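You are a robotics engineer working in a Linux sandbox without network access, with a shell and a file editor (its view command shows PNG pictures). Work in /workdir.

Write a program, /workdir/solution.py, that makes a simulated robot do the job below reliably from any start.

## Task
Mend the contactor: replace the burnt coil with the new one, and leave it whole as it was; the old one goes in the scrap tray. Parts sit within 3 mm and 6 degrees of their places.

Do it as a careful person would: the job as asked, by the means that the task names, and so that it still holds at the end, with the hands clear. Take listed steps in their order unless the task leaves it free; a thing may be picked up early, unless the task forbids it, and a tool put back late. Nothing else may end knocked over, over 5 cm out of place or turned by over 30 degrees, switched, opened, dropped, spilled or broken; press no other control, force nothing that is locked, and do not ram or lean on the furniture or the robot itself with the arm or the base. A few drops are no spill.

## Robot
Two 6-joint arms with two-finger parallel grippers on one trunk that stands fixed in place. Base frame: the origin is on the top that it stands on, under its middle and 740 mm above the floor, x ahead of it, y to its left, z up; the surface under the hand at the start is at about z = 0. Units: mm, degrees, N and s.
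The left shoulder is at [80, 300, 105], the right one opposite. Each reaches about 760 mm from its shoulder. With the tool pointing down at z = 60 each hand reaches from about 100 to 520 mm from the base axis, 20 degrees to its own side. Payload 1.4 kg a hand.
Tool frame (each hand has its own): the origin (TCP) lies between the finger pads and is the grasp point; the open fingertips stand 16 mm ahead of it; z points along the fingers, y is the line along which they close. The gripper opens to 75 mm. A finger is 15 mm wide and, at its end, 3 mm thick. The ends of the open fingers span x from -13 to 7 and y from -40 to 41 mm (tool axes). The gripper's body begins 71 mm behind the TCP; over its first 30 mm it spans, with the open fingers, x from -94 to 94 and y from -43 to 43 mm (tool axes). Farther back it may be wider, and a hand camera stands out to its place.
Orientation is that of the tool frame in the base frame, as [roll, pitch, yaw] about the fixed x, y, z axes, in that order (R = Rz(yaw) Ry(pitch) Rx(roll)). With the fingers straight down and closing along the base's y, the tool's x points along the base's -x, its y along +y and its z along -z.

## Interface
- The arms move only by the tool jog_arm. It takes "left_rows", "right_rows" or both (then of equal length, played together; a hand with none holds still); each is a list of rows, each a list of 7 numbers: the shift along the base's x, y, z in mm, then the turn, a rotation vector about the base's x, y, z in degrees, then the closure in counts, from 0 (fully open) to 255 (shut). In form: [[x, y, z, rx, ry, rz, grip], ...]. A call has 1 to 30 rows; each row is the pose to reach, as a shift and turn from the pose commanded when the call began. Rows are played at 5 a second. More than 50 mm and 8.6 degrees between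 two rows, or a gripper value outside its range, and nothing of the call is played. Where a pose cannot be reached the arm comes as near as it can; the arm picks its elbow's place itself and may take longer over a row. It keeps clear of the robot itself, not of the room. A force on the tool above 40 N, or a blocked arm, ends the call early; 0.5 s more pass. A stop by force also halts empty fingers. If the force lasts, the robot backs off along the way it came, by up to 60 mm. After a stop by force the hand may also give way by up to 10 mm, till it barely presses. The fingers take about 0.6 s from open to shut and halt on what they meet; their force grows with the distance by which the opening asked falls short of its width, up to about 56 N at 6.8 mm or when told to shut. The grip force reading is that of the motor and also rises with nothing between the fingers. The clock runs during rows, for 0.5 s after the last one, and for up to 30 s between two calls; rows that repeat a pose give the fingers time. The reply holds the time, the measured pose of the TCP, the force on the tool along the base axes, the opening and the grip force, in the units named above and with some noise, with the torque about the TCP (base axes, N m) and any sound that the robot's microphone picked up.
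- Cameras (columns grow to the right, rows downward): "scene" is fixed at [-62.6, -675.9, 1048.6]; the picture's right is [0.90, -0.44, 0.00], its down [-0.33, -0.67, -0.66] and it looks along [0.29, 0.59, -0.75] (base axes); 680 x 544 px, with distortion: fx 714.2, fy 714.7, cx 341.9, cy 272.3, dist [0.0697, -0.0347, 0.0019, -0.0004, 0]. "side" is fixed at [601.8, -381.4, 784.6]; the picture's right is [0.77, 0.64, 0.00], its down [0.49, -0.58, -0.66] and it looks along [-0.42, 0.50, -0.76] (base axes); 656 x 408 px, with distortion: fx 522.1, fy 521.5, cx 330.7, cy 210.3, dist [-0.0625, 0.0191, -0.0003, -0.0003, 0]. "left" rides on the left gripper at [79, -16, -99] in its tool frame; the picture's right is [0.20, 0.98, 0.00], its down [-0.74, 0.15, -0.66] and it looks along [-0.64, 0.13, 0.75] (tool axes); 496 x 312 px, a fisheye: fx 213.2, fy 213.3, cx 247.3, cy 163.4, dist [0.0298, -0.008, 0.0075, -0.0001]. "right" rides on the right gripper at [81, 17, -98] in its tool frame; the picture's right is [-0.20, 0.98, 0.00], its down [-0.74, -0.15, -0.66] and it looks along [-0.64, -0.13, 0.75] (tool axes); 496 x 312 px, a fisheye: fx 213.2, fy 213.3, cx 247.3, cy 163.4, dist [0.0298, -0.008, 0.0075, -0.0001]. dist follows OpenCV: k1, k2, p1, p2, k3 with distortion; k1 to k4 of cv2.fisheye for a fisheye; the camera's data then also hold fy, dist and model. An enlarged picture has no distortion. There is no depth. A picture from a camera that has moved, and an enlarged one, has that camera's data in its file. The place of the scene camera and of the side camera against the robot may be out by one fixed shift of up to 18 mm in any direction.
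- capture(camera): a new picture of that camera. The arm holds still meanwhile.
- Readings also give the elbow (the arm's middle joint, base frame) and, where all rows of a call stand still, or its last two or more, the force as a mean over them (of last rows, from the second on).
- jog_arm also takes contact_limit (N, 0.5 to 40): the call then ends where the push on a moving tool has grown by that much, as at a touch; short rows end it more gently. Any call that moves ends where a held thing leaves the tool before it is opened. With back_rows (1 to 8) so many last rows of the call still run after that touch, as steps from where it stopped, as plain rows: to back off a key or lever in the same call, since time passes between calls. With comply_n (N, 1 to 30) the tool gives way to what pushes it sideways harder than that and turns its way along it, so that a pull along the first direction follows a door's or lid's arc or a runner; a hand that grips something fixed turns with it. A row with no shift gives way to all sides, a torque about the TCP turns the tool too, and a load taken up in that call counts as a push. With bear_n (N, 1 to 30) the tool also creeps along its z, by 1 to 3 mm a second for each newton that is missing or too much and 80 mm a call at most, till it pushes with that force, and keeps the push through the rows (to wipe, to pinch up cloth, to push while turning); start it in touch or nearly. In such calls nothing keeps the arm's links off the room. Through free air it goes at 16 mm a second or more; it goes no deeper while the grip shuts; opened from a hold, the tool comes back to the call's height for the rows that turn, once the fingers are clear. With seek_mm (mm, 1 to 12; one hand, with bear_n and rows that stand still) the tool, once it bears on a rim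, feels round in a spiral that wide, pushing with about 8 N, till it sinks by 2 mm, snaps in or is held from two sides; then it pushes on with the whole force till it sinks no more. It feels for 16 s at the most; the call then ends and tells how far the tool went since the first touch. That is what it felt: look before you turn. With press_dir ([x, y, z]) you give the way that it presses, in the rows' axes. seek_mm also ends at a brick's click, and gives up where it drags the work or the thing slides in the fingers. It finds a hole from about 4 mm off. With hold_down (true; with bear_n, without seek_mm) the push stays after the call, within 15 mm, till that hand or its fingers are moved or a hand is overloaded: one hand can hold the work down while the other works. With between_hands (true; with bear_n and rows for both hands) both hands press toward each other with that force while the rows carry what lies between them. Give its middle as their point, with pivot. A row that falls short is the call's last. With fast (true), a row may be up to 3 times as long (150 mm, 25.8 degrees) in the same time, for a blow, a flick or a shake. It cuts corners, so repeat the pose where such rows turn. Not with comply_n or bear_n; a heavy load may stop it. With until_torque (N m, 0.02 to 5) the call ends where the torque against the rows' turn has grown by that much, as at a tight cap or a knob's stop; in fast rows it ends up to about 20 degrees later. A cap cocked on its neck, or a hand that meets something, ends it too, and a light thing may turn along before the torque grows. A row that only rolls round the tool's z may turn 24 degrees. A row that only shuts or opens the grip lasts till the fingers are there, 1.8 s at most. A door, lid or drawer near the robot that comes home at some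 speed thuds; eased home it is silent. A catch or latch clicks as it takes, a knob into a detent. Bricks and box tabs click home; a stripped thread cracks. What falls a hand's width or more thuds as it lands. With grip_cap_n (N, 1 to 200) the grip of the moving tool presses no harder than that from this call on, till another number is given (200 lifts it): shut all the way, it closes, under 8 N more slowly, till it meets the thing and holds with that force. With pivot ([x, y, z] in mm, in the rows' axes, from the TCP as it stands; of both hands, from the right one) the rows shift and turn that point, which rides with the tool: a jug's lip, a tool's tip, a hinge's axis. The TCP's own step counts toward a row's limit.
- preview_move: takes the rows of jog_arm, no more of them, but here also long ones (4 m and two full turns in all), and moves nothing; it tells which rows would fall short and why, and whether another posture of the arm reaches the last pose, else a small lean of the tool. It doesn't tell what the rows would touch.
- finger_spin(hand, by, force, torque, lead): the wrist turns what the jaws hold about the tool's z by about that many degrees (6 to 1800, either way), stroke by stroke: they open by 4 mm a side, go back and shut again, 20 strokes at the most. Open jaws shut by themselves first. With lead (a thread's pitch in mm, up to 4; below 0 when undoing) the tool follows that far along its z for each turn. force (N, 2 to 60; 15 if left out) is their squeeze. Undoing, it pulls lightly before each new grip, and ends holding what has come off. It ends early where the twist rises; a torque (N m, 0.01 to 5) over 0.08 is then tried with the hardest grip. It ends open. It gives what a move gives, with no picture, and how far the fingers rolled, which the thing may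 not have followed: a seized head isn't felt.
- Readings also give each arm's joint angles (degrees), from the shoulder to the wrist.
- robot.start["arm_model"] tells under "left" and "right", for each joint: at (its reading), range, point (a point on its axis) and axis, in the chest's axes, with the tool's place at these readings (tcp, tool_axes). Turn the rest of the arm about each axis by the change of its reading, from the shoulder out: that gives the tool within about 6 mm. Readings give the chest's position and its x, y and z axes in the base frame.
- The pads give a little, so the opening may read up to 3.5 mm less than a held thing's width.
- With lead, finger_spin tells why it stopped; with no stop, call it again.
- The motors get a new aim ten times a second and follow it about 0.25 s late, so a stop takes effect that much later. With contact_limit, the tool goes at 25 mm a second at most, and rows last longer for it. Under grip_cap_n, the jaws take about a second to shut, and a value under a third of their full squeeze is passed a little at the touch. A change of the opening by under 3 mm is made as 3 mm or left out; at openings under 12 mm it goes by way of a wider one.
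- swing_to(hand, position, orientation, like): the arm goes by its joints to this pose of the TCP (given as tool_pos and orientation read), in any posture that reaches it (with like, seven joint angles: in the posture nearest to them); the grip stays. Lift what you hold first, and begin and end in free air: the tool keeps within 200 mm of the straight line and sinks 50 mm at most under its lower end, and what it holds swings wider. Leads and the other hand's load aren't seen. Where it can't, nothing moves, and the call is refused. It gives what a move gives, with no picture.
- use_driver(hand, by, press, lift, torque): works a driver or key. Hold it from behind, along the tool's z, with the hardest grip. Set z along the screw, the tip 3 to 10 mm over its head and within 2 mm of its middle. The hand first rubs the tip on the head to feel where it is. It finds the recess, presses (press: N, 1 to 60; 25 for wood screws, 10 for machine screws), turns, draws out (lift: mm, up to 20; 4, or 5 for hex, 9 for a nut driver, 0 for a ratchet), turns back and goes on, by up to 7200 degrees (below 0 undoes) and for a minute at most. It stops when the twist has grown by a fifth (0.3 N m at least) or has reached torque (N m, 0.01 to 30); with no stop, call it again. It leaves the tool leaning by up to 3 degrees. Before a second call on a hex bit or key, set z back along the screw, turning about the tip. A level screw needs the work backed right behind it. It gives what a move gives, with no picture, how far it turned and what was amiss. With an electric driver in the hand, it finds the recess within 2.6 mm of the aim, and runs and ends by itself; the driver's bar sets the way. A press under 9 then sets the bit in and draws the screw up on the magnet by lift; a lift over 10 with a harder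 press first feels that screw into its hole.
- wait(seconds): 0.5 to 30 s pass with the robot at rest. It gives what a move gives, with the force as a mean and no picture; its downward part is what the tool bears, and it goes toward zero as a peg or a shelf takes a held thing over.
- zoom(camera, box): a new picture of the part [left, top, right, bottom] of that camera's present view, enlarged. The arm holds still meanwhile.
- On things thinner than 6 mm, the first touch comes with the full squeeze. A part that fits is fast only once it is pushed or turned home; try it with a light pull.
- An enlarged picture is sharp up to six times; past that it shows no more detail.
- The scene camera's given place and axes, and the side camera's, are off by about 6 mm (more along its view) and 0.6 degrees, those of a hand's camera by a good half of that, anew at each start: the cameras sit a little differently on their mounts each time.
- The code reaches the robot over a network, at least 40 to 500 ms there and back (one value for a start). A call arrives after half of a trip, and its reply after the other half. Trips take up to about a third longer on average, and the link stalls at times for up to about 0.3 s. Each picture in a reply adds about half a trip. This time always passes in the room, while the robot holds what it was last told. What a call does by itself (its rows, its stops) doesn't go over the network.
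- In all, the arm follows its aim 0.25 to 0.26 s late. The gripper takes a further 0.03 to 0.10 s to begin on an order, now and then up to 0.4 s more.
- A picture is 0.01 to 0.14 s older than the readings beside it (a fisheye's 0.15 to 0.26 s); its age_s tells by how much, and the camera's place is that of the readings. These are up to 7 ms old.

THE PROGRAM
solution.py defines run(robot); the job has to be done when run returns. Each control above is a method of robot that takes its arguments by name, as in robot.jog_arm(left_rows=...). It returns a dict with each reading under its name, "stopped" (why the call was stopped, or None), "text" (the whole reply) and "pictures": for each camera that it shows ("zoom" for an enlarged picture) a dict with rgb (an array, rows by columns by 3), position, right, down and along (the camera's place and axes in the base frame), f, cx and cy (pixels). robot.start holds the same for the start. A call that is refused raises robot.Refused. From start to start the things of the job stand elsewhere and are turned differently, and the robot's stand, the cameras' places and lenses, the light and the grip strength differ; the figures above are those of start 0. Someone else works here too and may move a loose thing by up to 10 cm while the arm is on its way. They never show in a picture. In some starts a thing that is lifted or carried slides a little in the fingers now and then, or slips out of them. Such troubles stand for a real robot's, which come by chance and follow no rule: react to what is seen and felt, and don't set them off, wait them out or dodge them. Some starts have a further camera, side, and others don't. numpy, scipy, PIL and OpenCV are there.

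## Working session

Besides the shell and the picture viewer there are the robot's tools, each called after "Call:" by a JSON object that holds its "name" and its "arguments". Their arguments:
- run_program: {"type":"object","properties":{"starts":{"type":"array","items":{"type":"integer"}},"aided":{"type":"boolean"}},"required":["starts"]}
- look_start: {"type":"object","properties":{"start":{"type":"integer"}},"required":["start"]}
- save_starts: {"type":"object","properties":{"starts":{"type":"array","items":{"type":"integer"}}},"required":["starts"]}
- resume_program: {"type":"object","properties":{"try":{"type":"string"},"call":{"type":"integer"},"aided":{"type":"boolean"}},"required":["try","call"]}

Start 0 reads:
time: 0.0
left_tool_pos: [394.7, 295.0, 113.8]
left_orientation: [-179.5, -1.4, -179.8]
left_contact_force: [-0.7, -0.2, -1.1]
left_ft_torque: [0.0, 0.01, 0.02]
left_grip_width: 75.0
left_grip_force: 0.0
left_joint angles: [0.5, 25.2, 0.0, 76.4, 79.8, 89.4, 0.7]
left_elbow: [193.0, 299.1, 344.0]
right_tool_pos: [398.1, -296.1, 119.6]
right_orientation: [179.7, -1.6, 179.7]
right_contact_force: [0.4, -0.1, 0.4]
right_ft_torque: [-0.01, -0.01, -0.03]
right_grip_width: 75.0
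right_grip_force: 0.1
right_joint angles: [0.4, 26.3, 0.0, 73.7, 81.6, 89.7, 0.7]
right_elbow: [196.9, -299.1, 342.1]
chest position: [-0.0, 0.2, 104.9]
chest axes: [[1.0, 0.0, 0.0], [0.0, 1.0, 0.0], [0.0, 0.0, 1.0]]
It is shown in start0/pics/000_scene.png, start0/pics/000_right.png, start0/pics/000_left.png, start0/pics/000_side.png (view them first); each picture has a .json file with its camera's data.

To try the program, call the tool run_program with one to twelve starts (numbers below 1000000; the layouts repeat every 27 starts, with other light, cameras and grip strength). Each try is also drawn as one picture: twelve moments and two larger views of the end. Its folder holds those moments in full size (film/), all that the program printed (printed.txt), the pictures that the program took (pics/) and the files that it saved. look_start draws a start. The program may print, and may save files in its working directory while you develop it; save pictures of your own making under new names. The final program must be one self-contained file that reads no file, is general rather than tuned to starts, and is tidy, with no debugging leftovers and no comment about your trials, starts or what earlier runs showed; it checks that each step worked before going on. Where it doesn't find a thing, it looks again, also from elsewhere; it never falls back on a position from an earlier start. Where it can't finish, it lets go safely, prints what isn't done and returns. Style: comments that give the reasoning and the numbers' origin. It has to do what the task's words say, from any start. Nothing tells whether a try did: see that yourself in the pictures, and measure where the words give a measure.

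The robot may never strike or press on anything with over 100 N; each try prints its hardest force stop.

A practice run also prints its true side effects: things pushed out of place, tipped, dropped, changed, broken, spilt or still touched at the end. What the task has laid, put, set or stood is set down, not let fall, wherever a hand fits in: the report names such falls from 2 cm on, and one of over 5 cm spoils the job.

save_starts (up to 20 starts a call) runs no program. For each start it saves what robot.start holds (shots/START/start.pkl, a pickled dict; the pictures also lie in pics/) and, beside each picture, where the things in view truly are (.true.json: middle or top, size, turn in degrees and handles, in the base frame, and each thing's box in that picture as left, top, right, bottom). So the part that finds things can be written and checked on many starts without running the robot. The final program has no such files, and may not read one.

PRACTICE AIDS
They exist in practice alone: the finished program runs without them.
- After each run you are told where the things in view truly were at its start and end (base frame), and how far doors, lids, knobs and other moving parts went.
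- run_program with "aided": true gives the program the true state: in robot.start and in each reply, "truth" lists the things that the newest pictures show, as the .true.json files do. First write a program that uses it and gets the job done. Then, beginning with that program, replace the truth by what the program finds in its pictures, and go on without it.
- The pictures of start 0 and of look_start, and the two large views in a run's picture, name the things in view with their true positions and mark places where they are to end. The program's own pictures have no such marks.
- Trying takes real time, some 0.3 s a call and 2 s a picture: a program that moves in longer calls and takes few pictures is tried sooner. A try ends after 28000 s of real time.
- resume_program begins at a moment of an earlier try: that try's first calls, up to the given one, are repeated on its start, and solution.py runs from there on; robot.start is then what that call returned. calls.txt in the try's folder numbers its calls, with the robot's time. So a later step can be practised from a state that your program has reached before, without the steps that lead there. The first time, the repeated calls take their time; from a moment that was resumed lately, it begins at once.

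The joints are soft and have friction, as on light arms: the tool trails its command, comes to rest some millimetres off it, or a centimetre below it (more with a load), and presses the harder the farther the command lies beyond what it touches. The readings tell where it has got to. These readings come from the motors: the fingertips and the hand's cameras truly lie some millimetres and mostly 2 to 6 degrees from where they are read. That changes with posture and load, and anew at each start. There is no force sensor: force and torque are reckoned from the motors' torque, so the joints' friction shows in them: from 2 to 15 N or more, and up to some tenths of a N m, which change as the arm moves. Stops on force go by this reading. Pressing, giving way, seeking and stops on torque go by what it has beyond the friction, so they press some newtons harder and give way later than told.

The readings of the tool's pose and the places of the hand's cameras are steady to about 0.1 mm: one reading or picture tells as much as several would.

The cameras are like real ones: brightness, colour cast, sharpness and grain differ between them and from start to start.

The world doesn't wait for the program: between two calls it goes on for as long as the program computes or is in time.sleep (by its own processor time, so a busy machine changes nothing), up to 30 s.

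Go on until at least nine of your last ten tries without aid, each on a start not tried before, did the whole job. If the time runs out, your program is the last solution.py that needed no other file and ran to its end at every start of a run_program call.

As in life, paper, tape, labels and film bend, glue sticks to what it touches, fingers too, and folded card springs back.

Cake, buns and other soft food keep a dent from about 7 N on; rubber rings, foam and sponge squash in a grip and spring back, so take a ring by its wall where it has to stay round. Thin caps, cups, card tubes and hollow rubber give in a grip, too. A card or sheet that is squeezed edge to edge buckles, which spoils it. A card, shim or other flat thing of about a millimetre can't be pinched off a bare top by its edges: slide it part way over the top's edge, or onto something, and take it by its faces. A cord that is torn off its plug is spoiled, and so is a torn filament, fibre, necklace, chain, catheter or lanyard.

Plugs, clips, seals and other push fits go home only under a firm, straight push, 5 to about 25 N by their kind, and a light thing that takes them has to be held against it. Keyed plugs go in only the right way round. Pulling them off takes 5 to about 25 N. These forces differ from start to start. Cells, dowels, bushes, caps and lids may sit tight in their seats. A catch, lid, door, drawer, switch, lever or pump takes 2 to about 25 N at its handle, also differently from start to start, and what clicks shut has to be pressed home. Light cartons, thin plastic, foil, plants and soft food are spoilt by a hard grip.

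```bash
cd /workdir; ls -laR . | head -50; cat start0/pics/*.json; nproc; python3 -V
```

```text
.:
total 16
drwxr-xr-x  4 agent agent 4096 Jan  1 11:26 .
drwxr-xr-x 22 root  root  4096 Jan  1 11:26 ..
drwxr-xr-x  2 agent agent 4096 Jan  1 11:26 pics
drwxr-xr-x  3 agent agent 4096 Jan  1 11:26 start0

./pics:
total 8
drwxr-xr-x 2 agent agent 4096 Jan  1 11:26 .
drwxr-xr-x 4 agent agent 4096 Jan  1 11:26 ..

./start0:
total 12
drwxr-xr-x 3 agent agent 4096 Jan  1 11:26 .
drwxr-xr-x 4 agent agent 4096 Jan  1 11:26 ..
drwxr-xr-x 2 agent agent 4096 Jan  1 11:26 pics

./start0/pics:
total 1280
drwxr-xr-x 2 agent agent   4096 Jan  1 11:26 .
drwxr-xr-x 3 agent agent   4096 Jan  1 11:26 ..
-rw-r--r-- 1 agent agent    271 Jan  1  1970 000_left.json
-rw-r--r-- 1 agent agent 189311 Jan  1  1970 000_left.png
-rw-r--r-- 1 agent agent    274 Jan  1  1970 000_right.json
-rw-r--r-- 1 agent agent 224106 Jan  1  1970 000_right.png
-rw-r--r-- 1 agent agent    276 Jan  1  1970 000_scene.json
-rw-r--r-- 1 agent agent 491365 Jan  1  1970 000_scene.png
-rw-r--r-- 1 agent agent    275 Jan  1  1970 000_side.json
-rw-r--r-- 1 agent agent 376301 Jan  1  1970 000_side.png
{"position": [317.5, 279.7, 214.0], "right": [-0.2066, 0.9784, -0.0044], "down": [0.7537, 0.162, 0.6369], "along": [0.6239, 0.1282, -0.7709], "f": 213.2, "cx": 247.3, "cy": 163.4, "fy": 213.3, "dist": [0.0298, -0.008, 0.0075, -0.0001], "model": "fisheye", "age_s": 0.177}{"position": [321.0, -279.1, 220.5], "right": [0.2083, 0.9781, -0.0008], "down": [0.7546, -0.1601, 0.6363], "along": [0.6223, -0.1331, -0.7714], "f": 213.2, "cx": 247.3, "cy": 163.4, "fy": 213.3, "dist": [0.0298, -0.008, 0.0075, -0.0001], "model": "fisheye", "age_s": 0.181}{"position": [-62.6, -675.9, 1048.6], "right": [0.8972, -0.4417, 0.0], "down": [-0.3321, -0.6746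, -0.6592], "along": [0.2912, 0.5914, -0.7519], "f": 714.2, "cx": 341.9, "cy": 272.3, "fy": 714.7, "dist": [0.0697, -0.0347, 0.0019, -0.0004, 0], "model": "radial", "age_s": 0.045}{"position": [601.8, -381.4, 784.6], "right": [0.7659, 0.6429, 0.0], "down": [0.4855, -0.5784, -0.6555], "along": [-0.4215, 0.5021, -0.7552], "f": 522.1, "cx": 330.7, "cy": 210.3, "fy": 521.5, "dist": [-0.0625, 0.0191, -0.0003, -0.0003, 0], "model": "radial", "age_s": 0.033}2
Python 3.13.15
```

View /workdir/start0/pics/000_scene.png

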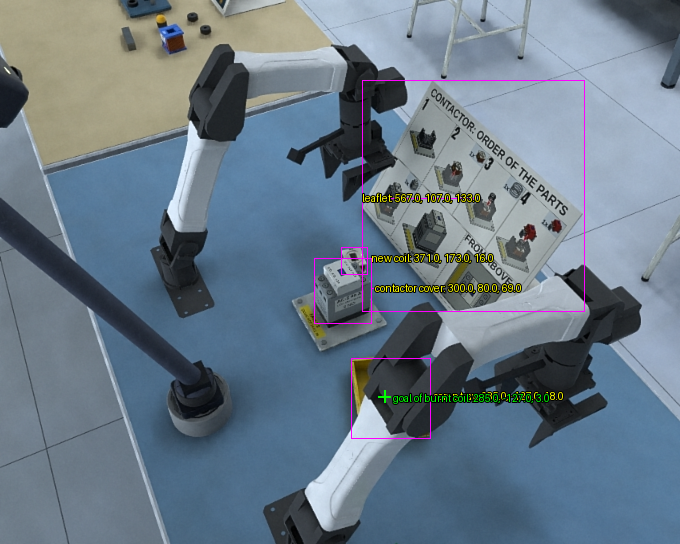

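View /workdir/start0/pics/000_side.png

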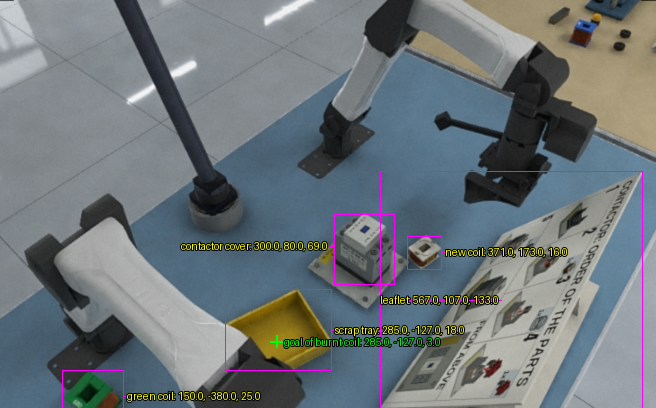

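View /workdir/start0/pics/000_left.png

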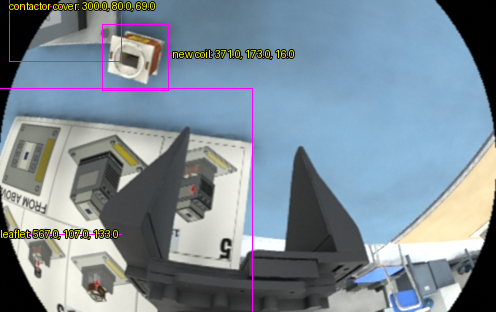

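View /workdir/start0/pics/000_right.png

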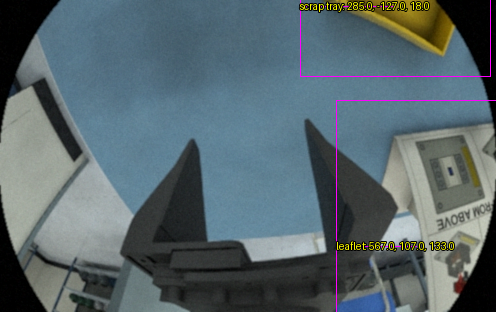

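Call:
{"name": "save_starts", "arguments": {"starts": [0,1,2,3,4,5,6,7,8,9,10,11,12,13,14,15,16,17,18,19]}}

```text
shots/0: start.pkl, pics/000_scene.true.json, pics/000_right.true.json, pics/000_left.true.json, pics/000_side.true.json
shots/1: start.pkl, pics/000_scene.true.json, pics/000_right.true.json, pics/000_left.true.json, pics/000_side.true.json
shots/2: start.pkl, pics/000_scene.true.json, pics/000_right.true.json, pics/000_left.true.json, pics/000_side.true.json
shots/3: start.pkl, pics/000_scene.true.json, pics/000_right.true.json, pics/000_left.true.json, pics/000_side.true.json
shots/4: start.pkl, pics/000_scene.true.json, pics/000_right.true.json, pics/000_left.true.json, pics/000_side.true.json
shots/5: start.pkl, pics/000_scene.true.json, pics/000_right.true.json, pics/000_left.true.json, pics/000_side.true.json
shots/6: start.pkl, pics/000_scene.true.json, pics/000_right.true.json, pics/000_left.true.json, pics/000_side.true.json
shots/7: start.pkl, pics/000_scene.true.json, pics/000_right.true.json, pics/000_left.true.json, pics/000_side.true.json
shots/8: start.pkl, pics/000_scene.true.json, pics/000_right.true.json, pics/000_left.true.json, pics/000_side.true.json
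shots/9: start.pkl, pics/000_scene.true.json, pics/000_right.true.json, pics/000_left.true.json, pics/000_side.true.json
shots/10: start.pkl, pics/000_scene.true.json, pics/000_right.true.json, pics/000_left.true.json, pics/000_side.true.json
shots/11: start.pkl, pics/000_scene.true.json, pics/000_right.true.json, pics/000_left.true.json, pics/000_side.true.json
shots/12: start.pkl, pics/000_scene.true.json, pics/000_right.true.json, pics/000_left.true.json, pics/000_side.true.json
shots/13: start.pkl, pics/000_scene.true.json, pics/000_right.true.json, pics/000_left.true.json, pics/000_side.true.json
shots/14: start.pkl, pics/000_scene.true.json, pics/000_right.true.json, pics/000_left.true.json, pics/000_side.true.json
shots/15: start.pkl, pics/000_scene.true.json, pics/000_right.true.json, pics/000_left.true.json, pics/000_side.true.json
shots/16: start.pkl, pics/000_scene.true.json, pics/000_right.true.json, pics/000_left.true.json, pics/000_side.true.json
shots/17: start.pkl, pics/000_scene.true.json, pics/000_right.true.json, pics/000_left.true.json, pics/000_side.true.json
shots/18: start.pkl, pics/000_scene.true.json, pics/000_right.true.json, pics/000_left.true.json, pics/000_side.true.json
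shots/19: start.pkl, pics/000_scene.true.json, pics/000_right.true.json, pics/000_left.true.json, pics/000_side.true.json
```

```bash
cd /workdir; cat > solution.py <<'E'
import pickle
def run(robot):
    s=robot.start
    print({k:v for k,v in s.items() if k not in('pictures',)})
    for cam,box in [('scene',[360,80,590,310]),('scene',[400,90,510,200]),('scene',[470,160,580,270]),('scene',[365,160,475,270]),('scene',[430,220,540,330]),('scene',[285,240,395,355]),('side',[300,200,450,315])]:
        r=robot.zoom(camera=cam,box=box)
        print(r['text'])
E
```

```text
(no output)
```

Call:
{"name": "run_program", "arguments": {"starts": [0], "aided": true}}

```text
start 0: the program ran to its end; ended at 1 s after 7 calls; force stops 0; side effects: none; picture: runs/002_start0/film.png
truly, at the start (base frame, mm): new coil middle [371.0, 173.0, 16.0], turned 78.0 degrees; contactor cover middle [300.0, 80.0, 69.0], turned -90.0 degrees; scrap tray top [285.0, -127.0, 3.0], turned -109.0 degrees; scrap tray middle [285.0, -127.0, 18.0], turned -109.0 degrees; leaflet middle [567.0, 107.0, 133.0], turned -88.0 degrees; green coil middle [150.0, -380.0, 25.0], turned 9.0 degrees
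truly, at the end (base frame, mm): new coil middle [371.0, 173.0, 16.0], turned 78.0 degrees; contactor cover middle [300.0, 80.0, 69.0], turned -90.0 degrees; scrap tray top [285.0, -127.0, 3.0], turned -109.0 degrees; scrap tray middle [285.0, -127.0, 18.0], turned -109.0 degrees; leaflet middle [567.0, 107.0, 133.0], turned -88.0 degrees; green coil middle [150.0, -380.0, 25.0], turned 9.0 degrees
me': 'new coil', 'centre': [371.0, 173.0, 16.0], 'size': [46.0, 38.0, 31.0], 'yaw': 78.0, 'tilt': 0, 'foot_top_z': [0.0, 31.0]}, {'name': 'contactor cover', 'centre': [300.0, 80.0, 69.0], 'size': [56.0, 84.0, 89.0], 'yaw': -90.0, 'tilt': 0, 'foot_top_z': [24.0, 113.0]}, {'name': 'scrap tray', 'top': [285.0, -127.0, 3.0], 'size': [128.0, 98.0], 'yaw': -109.0}, {'name': 'scrap tray', 'centre': [285.0, -127.0, 18.0], 'size': [140.0, 110.0, 35.0], 'yaw': -109.0, 'tilt': 0, 'foot_top_z': [0.0, 35.0]}, {'name': 'leaflet', 'centre': [567.0, 107.0, 133.0], 'size': [420.0, 193.0, 265.0], 'yaw': -88.0, 'tilt': 0, 'foot_top_z': [0.0, 265.0]}, {'name': 'green coil', 'centre': [150.0, -380.0, 25.0], 'size': [50.0, 50.0, 50.0], 'yaw': 9.0, 'tilt': 0, 'foot_top_z': [0.0, 50.0]}], 'arm_model': {'left': {'at': [0.47, 25.24, 0.0, 76.44, 79.76, 89.44, 0.69], 'range': [[-148.0, 173.0], [-88.0, 118.0], [0.0, 0.0], [2.0, 175.0], [-88.0, 88.0], [2.0, 178.0], [-118.0, 118.0]], 'point': [[60.0, 300.0, -40.9], [80.0, 299.8, 0.0], [80.0, 299.8, 0.0], [192.5, 298.9, 238.8], [444.6, 296.8, 248.0], [482.3, 296.5, 173.1], [441.9, 296.5, 138.8]], 'axis': [[0.0, 0.0, -1.0], [0.0082, 1.0, 0.0], [0.0, 0.0, 0.0], [0.0082, 1.0, 0.0], [0.0082, 1.0, 0.0], [0.9997, -0.0082, -0.025], [0.0251, 0.0096, 0.9996]], 'slides': [False, False, False, False, False, False, False], 'tcp': [394.6, 295.1, 8.9], 'tool_axes': [[-0.9997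, -0.0038, 0.0251], [-0.004, 0.9999, -0.0095], [-0.0251, -0.0096, -0.9996]]}, 'right': {'at': [0.41, 26.3, 0.0, 73.65, 81.6, 89.71, 0.72], 'range': [[-148.0, 173.0], [-88.0, 118.0], [0.0, 0.0], [2.0, 175.0], [-88.0, 88.0], [2.0, 178.0], [-118.0, 118.0]], 'point': [[60.0, -300.0, -40.9], [80.0, -299.8, 0.0], [80.0, -299.8, 0.0], [197.0, -299.0, 236.7], [448.6, -297.2, 253.5], [486.1, -296.9, 178.4], [445.7, -297.0, 144.2]], 'axis': [[0.0, 0.0, 1.0], [-0.0072, 1.0, 0.0], [0.0, 0.0, 0.0], [-0.0072, 1.0, 0.0], [-0.0072, 1.0, 0.0], [-0.9996, -0.0072, 0.0271], [-0.0271, 0.0048, -0.9996]], 'slides': [False, False, False, False, False, False, False], 'tcp': [398.1, -296.2, 14.5], 'tool_axes': [[-0.9996, 0.0054, 0.0271], [0.0055, 1.0, 0.0047], [-0.0271, 0.0048, -0.9996]]}}}
2.38 times; it has an f, cx and cy of its own
4.98 times; it has an f, cx and cy of its own
4.97 times; it has an f, cx and cy of its own
4.97 times; it has an f, cx and cy of its own
4.97 times; it has an f, cx and cy of its own
4.75 times; it has an f, cx and cy of its own
3.56 times; it has an f, cx and cy of its own
```

```bash
cd /workdir; ls -R runs/002_start0; head -c 2500 runs/002_start0/printed.txt; cat runs/002_start0/pics/001*.json; cat shots/0/pics/000_scene.true.json; python3 -c "
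import json,glob
for i in range(20):
    import pickle
    s=pickle.load(open(f'shots/{i}/start.pkl','rb'))
    print(i,list(s['pictures']),s['left_tool_pos'],s['right_tool_pos'],s['pictures']['scene']['position'],s['pictures']['scene']['rgb'].shape, s['pictures']['left']['rgb'].shape)
    d={}
    for f in glob.glob(f'shots/{i}/pics/*.true.json'):
        j=json.load(open(f))
        for t in (j if isinstance(j,list) else j['things']):
            if 'centre' in t: d[t['name']]=(t['centre'],t['size'],t['yaw'])
    for k in sorted(d): print('    ',k,d[k])
"
```

```text
runs/002_start0:
calls.txt
film
film.png
pics
printed.txt
solution.py

runs/002_start0/film:
00_0s.png
01_0s.png
02_0s.png
03_0s.png
04_0s.png
05_0s.png
06_1s.png
07_1s.png
08_1s.png
09_1s.png
10_1s.png
11_1s.png

runs/002_start0/pics:
000_left.json
000_left.png
000_right.json
000_right.png
000_scene.json
000_scene.png
000_side.json
000_side.png
001_zoom.json
001_zoom.png
002_zoom.json
002_zoom.png
003_zoom.json
003_zoom.png
004_zoom.json
004_zoom.png
005_zoom.json
005_zoom.png
006_zoom.json
006_zoom.png
007_zoom.json
007_zoom.png
{'stopped': None, 'text': 'time: 0.0\nleft_tool_pos: [394.7, 295.0, 113.8]\nleft_orientation: [-179.5, -1.4, -179.8]\nleft_contact_force: [-0.7, -0.2, -1.1]\nleft_ft_torque: [0.0, 0.01, 0.02]\nleft_grip_width: 75.0\nleft_grip_force: 0.0\nleft_joint angles: [0.5, 25.2, 0.0, 76.4, 79.8, 89.4, 0.7]\nleft_elbow: [193.0, 299.1, 344.0]\nright_tool_pos: [398.1, -296.1, 119.6]\nright_orientation: [179.7, -1.6, 179.7]\nright_contact_force: [0.4, -0.1, 0.4]\nright_ft_torque: [-0.01, -0.01, -0.03]\nright_grip_width: 75.0\nright_grip_force: 0.1\nright_joint angles: [0.4, 26.3, 0.0, 73.7, 81.6, 89.7, 0.7]\nright_elbow: [196.9, -299.1, 342.1]\nchest position: [-0.0, 0.2, 104.9]\nchest axes: [[1.0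, 0.0, 0.0], [0.0, 1.0, 0.0], [0.0, 0.0, 1.0]]', 'time': 0.0, 'left_tool_pos': [394.7, 295.0, 113.8], 'left_orientation': [-179.5, -1.4, -179.8], 'left_contact_force': [-0.7, -0.2, -1.1], 'left_ft_torque': [0.0, 0.01, 0.02], 'left_grip_width': 75.0, 'left_grip_force': 0.0, 'left_joint angles': [0.5, 25.2, 0.0, 76.4, 79.8, 89.4, 0.7], 'left_elbow': [193.0, 299.1, 344.0], 'right_tool_pos': [398.1, -296.1, 119.6], 'right_orientation': [179.7, -1.6, 179.7], 'right_contact_force': [0.4, -0.1, 0.4], 'right_ft_torque': [-0.01, -0.01, -0.03], 'right_grip_width': 75.0, 'right_grip_force': 0.1, 'right_joint angles': [0.4, 26.3, 0.0, 73.7, 81.6, 89.7, 0.7], 'right_elbow': [196.9, -299.1, 342.1], 'chest position': [-0.0, 0.2, 104.9], 'chest axes': [[1.0, 0.0, 0.0], [0.0, 1.0, 0.0], [0.0, 0.0, 1.0]], 'truth': [{'name': 'new coil', 'centre': [371.0, 173.0, 16.0], 'size': [46.0, 38.0, 31.0], 'yaw': 78.0, 'tilt': 0, 'foot_top_z': [0.0, 31.0]}, {'name': 'contactor cover', 'centre': [300.0, 80.0, 69.0], 'size': [56.0, 84.0, 89.0], 'yaw': -90.0, 'tilt': 0, 'foot_top_z': [24.0, 113.0]}, {'name': 'scrap tray', 'top': [285.0, -127.0, 3.0], 'size': [128.0, 98.0], 'yaw': -109.0}, {'name': 'scrap tray', 'centre': [285.0, -127.0, 18.0], 'size': [140.0, 110.0, 35.0], 'yaw': -109.0, 'tilt': 0, 'foot_top_z': [0.0, 35.0]}, {'name': 'leaflet', 'centre': [567.0, 107.0, 133.0], 'size': [420.0, 193.0, 265.0], 'yaw': -88.0, 'tilt': 0, 'foot_top_z': [0.0, 265.0]}, {'name': 'green coil', 'centre': [150.0, -380.0, 25.0], 'size': [50.0, 50.0, 50.0], 'yaw': 9.0, 'tilt': 0, 'foot_top_z': [0.0, 50.0]}], 'arm_model': {'left': {'at': [0.47, 25.24, 0.0, 76.44, 79.76, 89.44, 0.69], 'range': [[-148.0, 173.0], [-88.0, 118.0], [0.0, 0.0], [2.0, 175.0], [-88.0, 88.0], [2.0, 178.0], [-118.0, 118.0]], 'point': [[60.0, 300.0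, -40.{"position": [-62.6, -675.9, 1048.6], "right": [0.8972, -0.4417, 0.0], "down": [-0.3321, -0.6746, -0.6592], "along": [0.2912, 0.5914, -0.7519], "f": 1698.9, "cx": 25.6, "cy": 455.5, "age_s": 0.048}{"time_s": 0.0, "things": [{"name": "new coil", "centre": [371.0, 173.0, 16.0], "size": [46.0, 38.0, 31.0], "yaw": 78.0, "tilt": 0, "foot_top_z": [0.0, 31.0], "box": [341, 247, 367, 274]}, {"name": "contactor cover", "centre": [300.0, 80.0, 69.0], "size": [56.0, 84.0, 89.0], "yaw": -90.0, "tilt": 0, "foot_top_z": [24.0, 113.0], "box": [314, 258, 371, 323]}, {"name": "scrap tray", "top": [285.0, -127.0, 3.0], "size": [128.0, 98.0], "yaw": -109.0}, {"name": "scrap tray", "centre": [285.0, -127.0, 18.0], "size": [140.0, 110.0, 35.0], "yaw": -109.0, "tilt": 0, "foot_top_z": [0.0, 35.0], "box": [351, 358, 430, 438]}, {"name": "leaflet", "centre": [567.0, 107.0, 133.0], "size": [420.0, 193.0, 265.0], "yaw": -88.0, "tilt": 0, "foot_top_z": [0.0, 265.0], "box": [362, 80, 584, 311]}, {"name": "green coil", "centre": [150.0, -380.0, 25.0], "size": [50.0, 50.0, 50.0], "yaw": 9.0, "tilt": 0, "foot_top_z": [0.0, 50.0]}]}0 ['scene', 'right', 'left', 'side'] [394.7, 295.0, 113.8] [398.1, -296.1, 119.6] [ -62.6 -675.9 1048.6] (544, 680, 3) (312, 496, 3)
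     contactor cover ([300.0, 80.0, 69.0], [56.0, 84.0, 89.0], -90.0)
     green coil ([150.0, -380.0, 25.0], [50.0, 50.0, 50.0], 9.0)
     leaflet ([567.0, 107.0, 133.0], [420.0, 193.0, 265.0], -88.0)
     new coil ([371.0, 173.0, 16.0], [46.0, 38.0, 31.0], 78.0)
     scrap tray ([285.0, -127.0, 18.0], [140.0, 110.0, 35.0], -109.0)
1 ['scene', 'right', 'left', 'side'] [396.3, 295.7, 120.7] [394.1, -294.8, 122.3] [-179.7  360.5  861.2] (544, 680, 3) (312, 496, 3)
     contactor cover ([250.0, -20.0, 69.0], [56.0, 84.0, 89.0], -90.0)
     green coil ([100.0, -480.0, 25.0], [50.0, 50.0, 50.0], 9.0)
     leaflet ([485.0, -103.0, 133.0], [420.0, 193.0, 265.0], -88.0)
     new coil ([133.0, -31.0, 16.0], [46.0, 38.0, 31.0], 52.0)
     scrap tray ([269.0, -176.0, 18.0], [140.0, 110.0, 35.0], -88.0)
2 ['scene', 'right', 'left', 'side'] [396.3, 295.0, 112.4] [396.4, -294.9, 119.4] [ 610.4 -552.   581.1] (544, 680, 3) (312, 496, 3)
     contactor cover ([350.0, 80.0, 69.0], [56.0, 84.0, 89.0], -90.0)
     green coil ([200.0, -380.0, 25.0], [50.0, 50.0, 50.0], 9.0)
     leaflet ([603.0, 7.0, 133.0], [420.0, 193.0, 265.0], -90.0)
     new coil ([449.0, 88.0, 16.0], [46.0, 38.0, 31.0], 144.0)
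     scrap tray ([263.0, -184.0, 18.0], [140.0, 110.0, 35.0], -90.0)
3 ['scene', 'right', 'left', 'side'] [396.8, 295.3, 110.0] [398.7, -294.8, 118.9] [ -831.7 -1445.1  1290.4] (544, 680, 3) (312, 496, 3)
     contactor cover ([300.0, -20.0, 69.0], [56.0, 84.0, 89.0], -90.0)
     green coil ([150.0, -480.0, 25.0], [50.0, 50.0, 50.0], 9.0)
     leaflet ([551.0, 82.0, 133.0], [420.0, 193.0, 265.0], -88.0)
     new coil ([272.0, 251.0, 16.0], [46.0, 38.0, 31.0], 92.0)
     scrap tray ([250.0, -314.0, 18.0], [140.0, 110.0, 35.0], -107.0)
4 ['scene', 'right', 'left', 'side'] [398.0, 295.1, 120.5] [394.8, -296.0, 120.2] [-174.8  598.5 1094.6] (544, 680, 3) (312, 496, 3)
     contactor cover ([300.0, -70.0, 69.0], [56.0, 84.0, 89.0], -90.0)
     green coil ([150.0, -530.0, 25.0], [50.0, 50.0, 50.0], 9.0)
     leaflet ([504.0, 12.0, 133.0], [420.0, 193.0, 265.0], -99.0)
     new coil ([250.0, 79.0, 16.0], [46.0, 38.0, 31.0], -160.0)
     scrap tray ([468.0, -320.0, 18.0], [140.0, 110.0, 35.0], -100.0)
5 ['scene', 'right', 'left', 'side'] [396.5, 295.4, 113.3] [397.8, -295.5, 119.2] [-199.2 -432.7  718. ] (544, 680, 3) (312, 496, 3)
     contactor cover ([350.0, 30.0, 69.0], [56.0, 84.0, 89.0], -90.0)
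     green coil ([200.0, -430.0, 25.0], [50.0, 50.0, 50.0], 9.0)
     leaflet ([620.0, 111.0, 133.0], [420.0, 193.0, 265.0], -92.0)
     new coil ([454.0, -113.0, 16.0], [46.0, 38.0, 31.0], 166.0)
     scrap tray ([273.0, -230.0, 18.0], [140.0, 110.0, 35.0], -124.0)
6 ['scene', 'right', 'left', 'side'] [394.2, 294.9, 113.0] [397.1, -295.5, 119.3] [ 639.9 -488.2  807.8] (544, 680, 3) (312, 496, 3)
     contactor cover ([350.0, -20.0, 69.0], [56.0, 84.0, 89.0], -90.0)
     green coil ([200.0, -480.0, 25.0], [50.0, 50.0, 50.0], 9.0)
     leaflet ([622.0, 51.0, 133.0], [420.0, 193.0, 265.0], -89.0)
     new coil ([397.0, 81.0, 16.0], [46.0, 38.0, 31.0], 137.0)
     scrap tray ([464.0, -309.0, 18.0], [140.0, 110.0, 35.0], -48.0)
7 ['scene', 'right', 'left', 'side'] [397.5, 294.9, 112.7] [397.2, -295.1, 119.0] [-363.5 -952.8 1196.4] (544, 680, 3) (312, 496, 3)
     contactor cover ([350.0, 30.0, 69.0], [56.0, 84.0, 89.0], -90.0)
     green coil ([200.0, -430.0, 25.0], [50.0, 50.0, 50.0], 9.0)
     leaflet ([598.0, 86.0, 133.0], [420.0, 193.0, 265.0], -94.0)
     new coil ([330.0, 143.0, 16.0], [46.0, 38.0, 31.0], -21.0)
     scrap tray ([377.0, -206.0, 18.0], [140.0, 110.0, 35.0], -105.0)
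8 ['scene', 'right', 'left', 'side'] [303.5, 296.3, 129.8] [397.0, -294.9, 124.4] [-958.8 1080.  1502. ] (544, 680, 3) (312, 496, 3)
     contactor cover ([250.0, 30.0, 69.0], [56.0, 84.0, 89.0], -90.0)
     green coil ([100.0, -430.0, 25.0], [50.0, 50.0, 50.0], 9.0)
     leaflet ([486.0, 91.0, 133.0], [420.0, 193.0, 265.0], -86.0)
     new coil ([215.0, 145.0, 16.0], [46.0, 38.0, 31.0], 87.0)
     scrap tray ([346.0, -267.0, 18.0], [140.0, 110.0, 35.0], -77.0)
9 ['scene', 'right', 'left', 'side'] [398.2, 295.3, 107.1] [396.9, -295.2, 119.0] [-345.6 -813.   836.7] (544, 680, 3) (312, 496, 3)
     contactor cover ([250.0, -20.0, 69.0], [56.0, 84.0, 89.0], -90.0)
     green coil ([100.0, -480.0, 25.0], [50.0, 50.0, 50.0], 9.0)
     leaflet ([516.0, 13.0, 133.0], [420.0, 193.0, 265.0], -87.0)
     new coil ([206.0, 229.0, 16.0], [46.0, 38.0, 31.0], 37.0)
     scrap tray ([304.0, -253.0, 18.0], [140.0, 110.0, 35.0], -83.0)
10 ['scene', 'right', 'left', 'side'] [397.3, 295.3, 113.2] [396.4, -295.1, 119.9] [ -48.7 -568.9  736.2] (544, 680, 3) (312, 496, 3)
     contactor cover ([350.0, 130.0, 69.0], [56.0, 84.0, 89.0], -90.0)
     green coil ([200.0, -330.0, 25.0], [50.0, 50.0, 50.0], 9.0)
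     leaflet ([598.0, 149.0, 133.0], [420.0, 193.0, 265.0], -84.0)
     new coil ([200.0, 164.0, 16.0], [46.0, 38.0, 31.0], 39.0)
     scrap tray ([312.0, -106.0, 18.0], [140.0, 110.0, 35.0], -123.0)
11 ['scene', 'right', 'left', 'side'] [397.7, 294.7, 114.4] [397.2, -295.4, 119.3] [ -21.5 -507.4  801.7] (544, 680, 3) (312, 496, 3)
     contactor cover ([300.0, -20.0, 69.0], [56.0, 84.0, 89.0], -90.0)
     green coil ([150.0, -480.0, 25.0], [50.0, 50.0, 50.0], 9.0)
     leaflet ([563.0, 49.0, 133.0], [420.0, 193.0, 265.0], -95.0)
     new coil ([270.0, 220.0, 16.0], [46.0, 38.0, 31.0], 146.0)
     scrap tray ([358.0, -297.0, 18.0], [140.0, 110.0, 35.0], -118.0)
12 ['scene', 'right', 'left', 'side'] [396.8, 294.6, 113.0] [396.3, -295.4, 120.0] [-517.  -775.1  752.6] (544, 680, 3) (312, 496, 3)
     contactor cover ([300.0, -20.0, 69.0], [56.0, 84.0, 89.0], -90.0)
     green coil ([150.0, -480.0, 25.0], [50.0, 50.0, 50.0], 9.0)
     leaflet ([541.0, -9.0, 133.0], [420.0, 193.0, 265.0], -92.0)
     new coil ([324.0, 111.0, 16.0], [46.0, 38.0, 31.0], 159.0)
     scrap tray ([243.0, -325.0, 18.0], [140.0, 110.0, 35.0], -105.0)
13 ['scene', 'right', 'left', 'side'] [396.6, 294.8, 112.4] [397.8, -295.4, 119.2] [ -83.7 -449.8  793.4] (544, 680, 3) (312, 496, 3)
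     contactor cover ([350.0, 80.0, 69.0], [56.0, 84.0, 89.0], -90.0)
     green coil ([200.0, -380.0, 25.0], [50.0, 50.0, 50.0], 9.0)
     leaflet ([615.0, 168.0, 133.0], [420.0, 193.0, 265.0], -91.0)
     new coil ([437.0, 80.0, 16.0], [46.0, 38.0, 31.0], 6.0)
     scrap tray ([298.0, -142.0, 18.0], [140.0, 110.0, 35.0], -67.0)
14 ['scene', 'right', 'left', 'side'] [396.8, 295.5, 110.4] [410.9, -294.3, 130.7] [-105.8 -421.3  821.7] (544, 680, 3) (312, 496, 3)
     contactor cover ([350.0, 30.0, 69.0], [56.0, 84.0, 89.0], -90.0)
     green coil ([200.0, -430.0, 25.0], [50.0, 50.0, 50.0], 9.0)
     leaflet ([584.0, 129.0, 133.0], [420.0, 193.0, 265.0], -104.0)
     new coil ([324.0, 183.0, 16.0], [46.0, 38.0, 31.0], -94.0)
     scrap tray ([279.0, -242.0, 18.0], [140.0, 110.0, 35.0], -80.0)
15 ['scene', 'right', 'left', 'side'] [398.3, 295.2, 112.3] [396.9, -295.6, 119.3] [-183.3  397.5  779.6] (544, 680, 3) (312, 496, 3)
     contactor cover ([350.0, -70.0, 69.0], [56.0, 84.0, 89.0], -90.0)
     green coil ([200.0, -530.0, 25.0], [50.0, 50.0, 50.0], 9.0)
     leaflet ([589.0, -162.0, 133.0], [420.0, 193.0, 265.0], -86.0)
     new coil ([273.0, 35.0, 16.0], [46.0, 38.0, 31.0], 122.0)
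     scrap tray ([317.0, -212.0, 18.0], [140.0, 110.0, 35.0], -88.0)
16 ['scene', 'right', 'left', 'side'] [396.0, 295.5, 112.6] [396.9, -295.2, 119.2] [ 794.3 -332.1  810.4] (544, 680, 3) (312, 496, 3)
     contactor cover ([350.0, -20.0, 69.0], [56.0, 84.0, 89.0], -90.0)
     green coil ([200.0, -480.0, 25.0], [50.0, 50.0, 50.0], 9.0)
     leaflet ([540.0, 108.0, 133.0], [420.0, 193.0, 265.0], -85.0)
     new coil ([357.0, 138.0, 16.0], [46.0, 38.0, 31.0], -105.0)
     scrap tray ([464.0, -321.0, 18.0], [140.0, 110.0, 35.0], -126.0)
17 ['scene', 'right', 'left', 'side'] [397.7, 295.1, 113.5] [396.4, -295.6, 120.2] [ -19.1 -506.   800.2] (544, 680, 3) (312, 496, 3)
     contactor cover ([350.0, -20.0, 69.0], [56.0, 84.0, 89.0], -90.0)
     green coil ([200.0, -480.0, 25.0], [50.0, 50.0, 50.0], 9.0)
     leaflet ([532.0, 43.0, 133.0], [420.0, 193.0, 265.0], -93.0)
     new coil ([322.0, 100.0, 16.0], [46.0, 38.0, 31.0], 112.0)
     scrap tray ([311.0, -299.0, 18.0], [140.0, 110.0, 35.0], -69.0)
18 ['scene', 'right', 'left', 'side'] [396.7, 295.4, 113.1] [396.9, -294.9, 119.7] [ 774.7  599.4 1031.6] (544, 680, 3) (312, 496, 3)
     contactor cover ([350.0, -20.0, 69.0], [56.0, 84.0, 89.0], -90.0)
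     green coil ([200.0, -480.0, 25.0], [50.0, 50.0, 50.0], 9.0)
     leaflet ([606.0, -134.0, 133.0], [420.0, 193.0, 265.0], -92.0)
     new coil ([369.0, 79.0, 16.0], [46.0, 38.0, 31.0], -155.0)
     scrap tray ([312.0, -243.0, 18.0], [140.0, 110.0, 35.0], -56.0)
19 ['scene', 'right', 'left', 'side'] [394.0, 295.5, 115.5] [396.2, -295.9, 119.6] [ -45.5 -485.2  765.3] (544, 680, 3) (312, 496, 3)
     contactor cover ([300.0, 80.0, 69.0], [56.0, 84.0, 89.0], -90.0)
     green coil ([150.0, -380.0, 25.0], [50.0, 50.0, 50.0], 9.0)
     leaflet ([526.0, 46.0, 133.0], [420.0, 193.0, 265.0], -91.0)
     new coil ([221.0, 170.0, 16.0], [46.0, 38.0, 31.0], -17.0)
     scrap tray ([339.0, -93.0, 18.0], [140.0, 110.0, 35.0], -74.0)
```

View /workdir/runs/002_start0/pics/001_zoom.png

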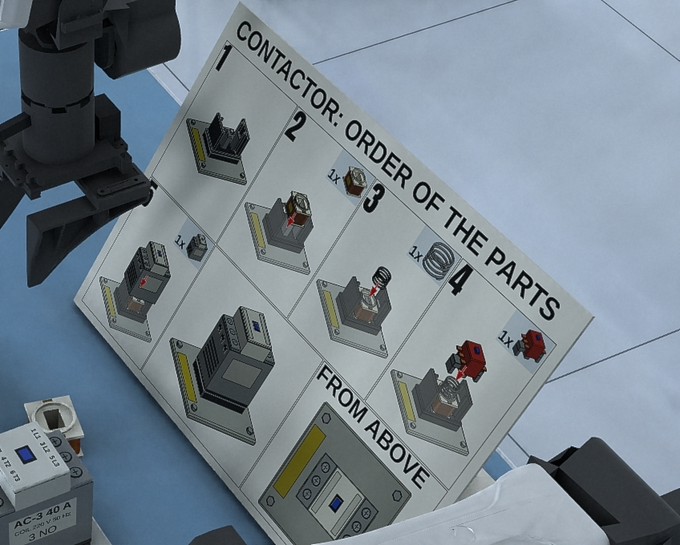

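View /workdir/runs/002_start0/pics/006_zoom.png

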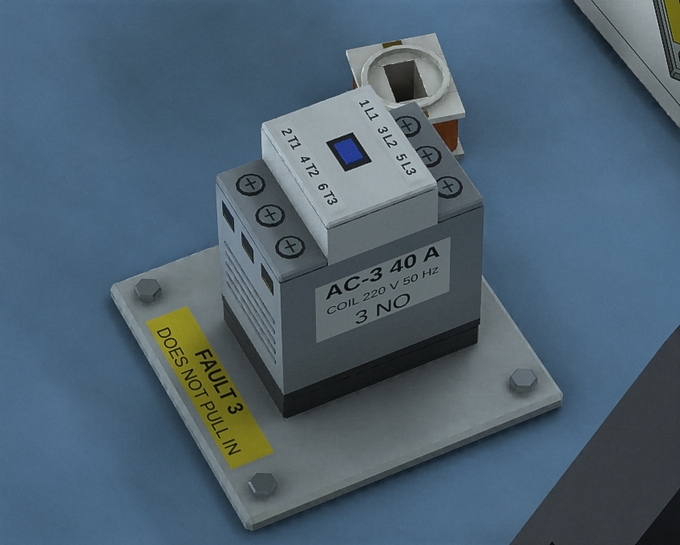

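View /workdir/runs/002_start0/pics/007_zoom.png

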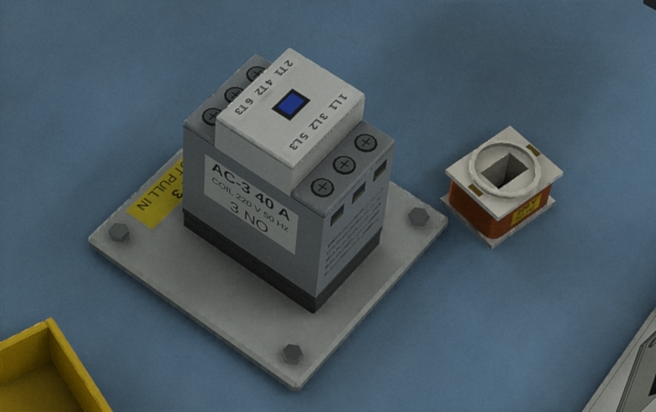

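```bash
cd /workdir; mkdir -p v; cat > mont.py <<'E'
import sys,cv2,numpy as np
def mont(files,out,cols=3,w=None):
    ims=[cv2.imread(f) if isinstance(f,str) else f for f in files]
    if w: ims=[cv2.resize(i,(w,int(i.shape[0]*w/i.shape[1])),interpolation=cv2.INTER_AREA if w<i.shape[1] else cv2.INTER_CUBIC) for i in ims]
    H=max(i.shape[0] for i in ims);W=max(i.shape[1] for i in ims)
    rows=(len(ims)+cols-1)//cols
    o=np.zeros((H*rows,W*cols,3),np.uint8)
    for k,i in enumerate(ims):
        o[(k//cols)*H:(k//cols)*H+i.shape[0],(k%cols)*W:(k%cols)*W+i.shape[1]]=i
    cv2.imwrite(out,o)
if __name__=='__main__':
    mont(sys.argv[4:],sys.argv[1],int(sys.argv[2]),int(sys.argv[3]) or None)
E
python3 mont.py v/a.png 2 0 runs/002_start0/pics/00[2345]_zoom.png
python3 mont.py v/b.png 5 400 $(for i in $(seq 0 19); do echo shots/$i/pics/000_scene.png; done)
```

```text
(no output)
```

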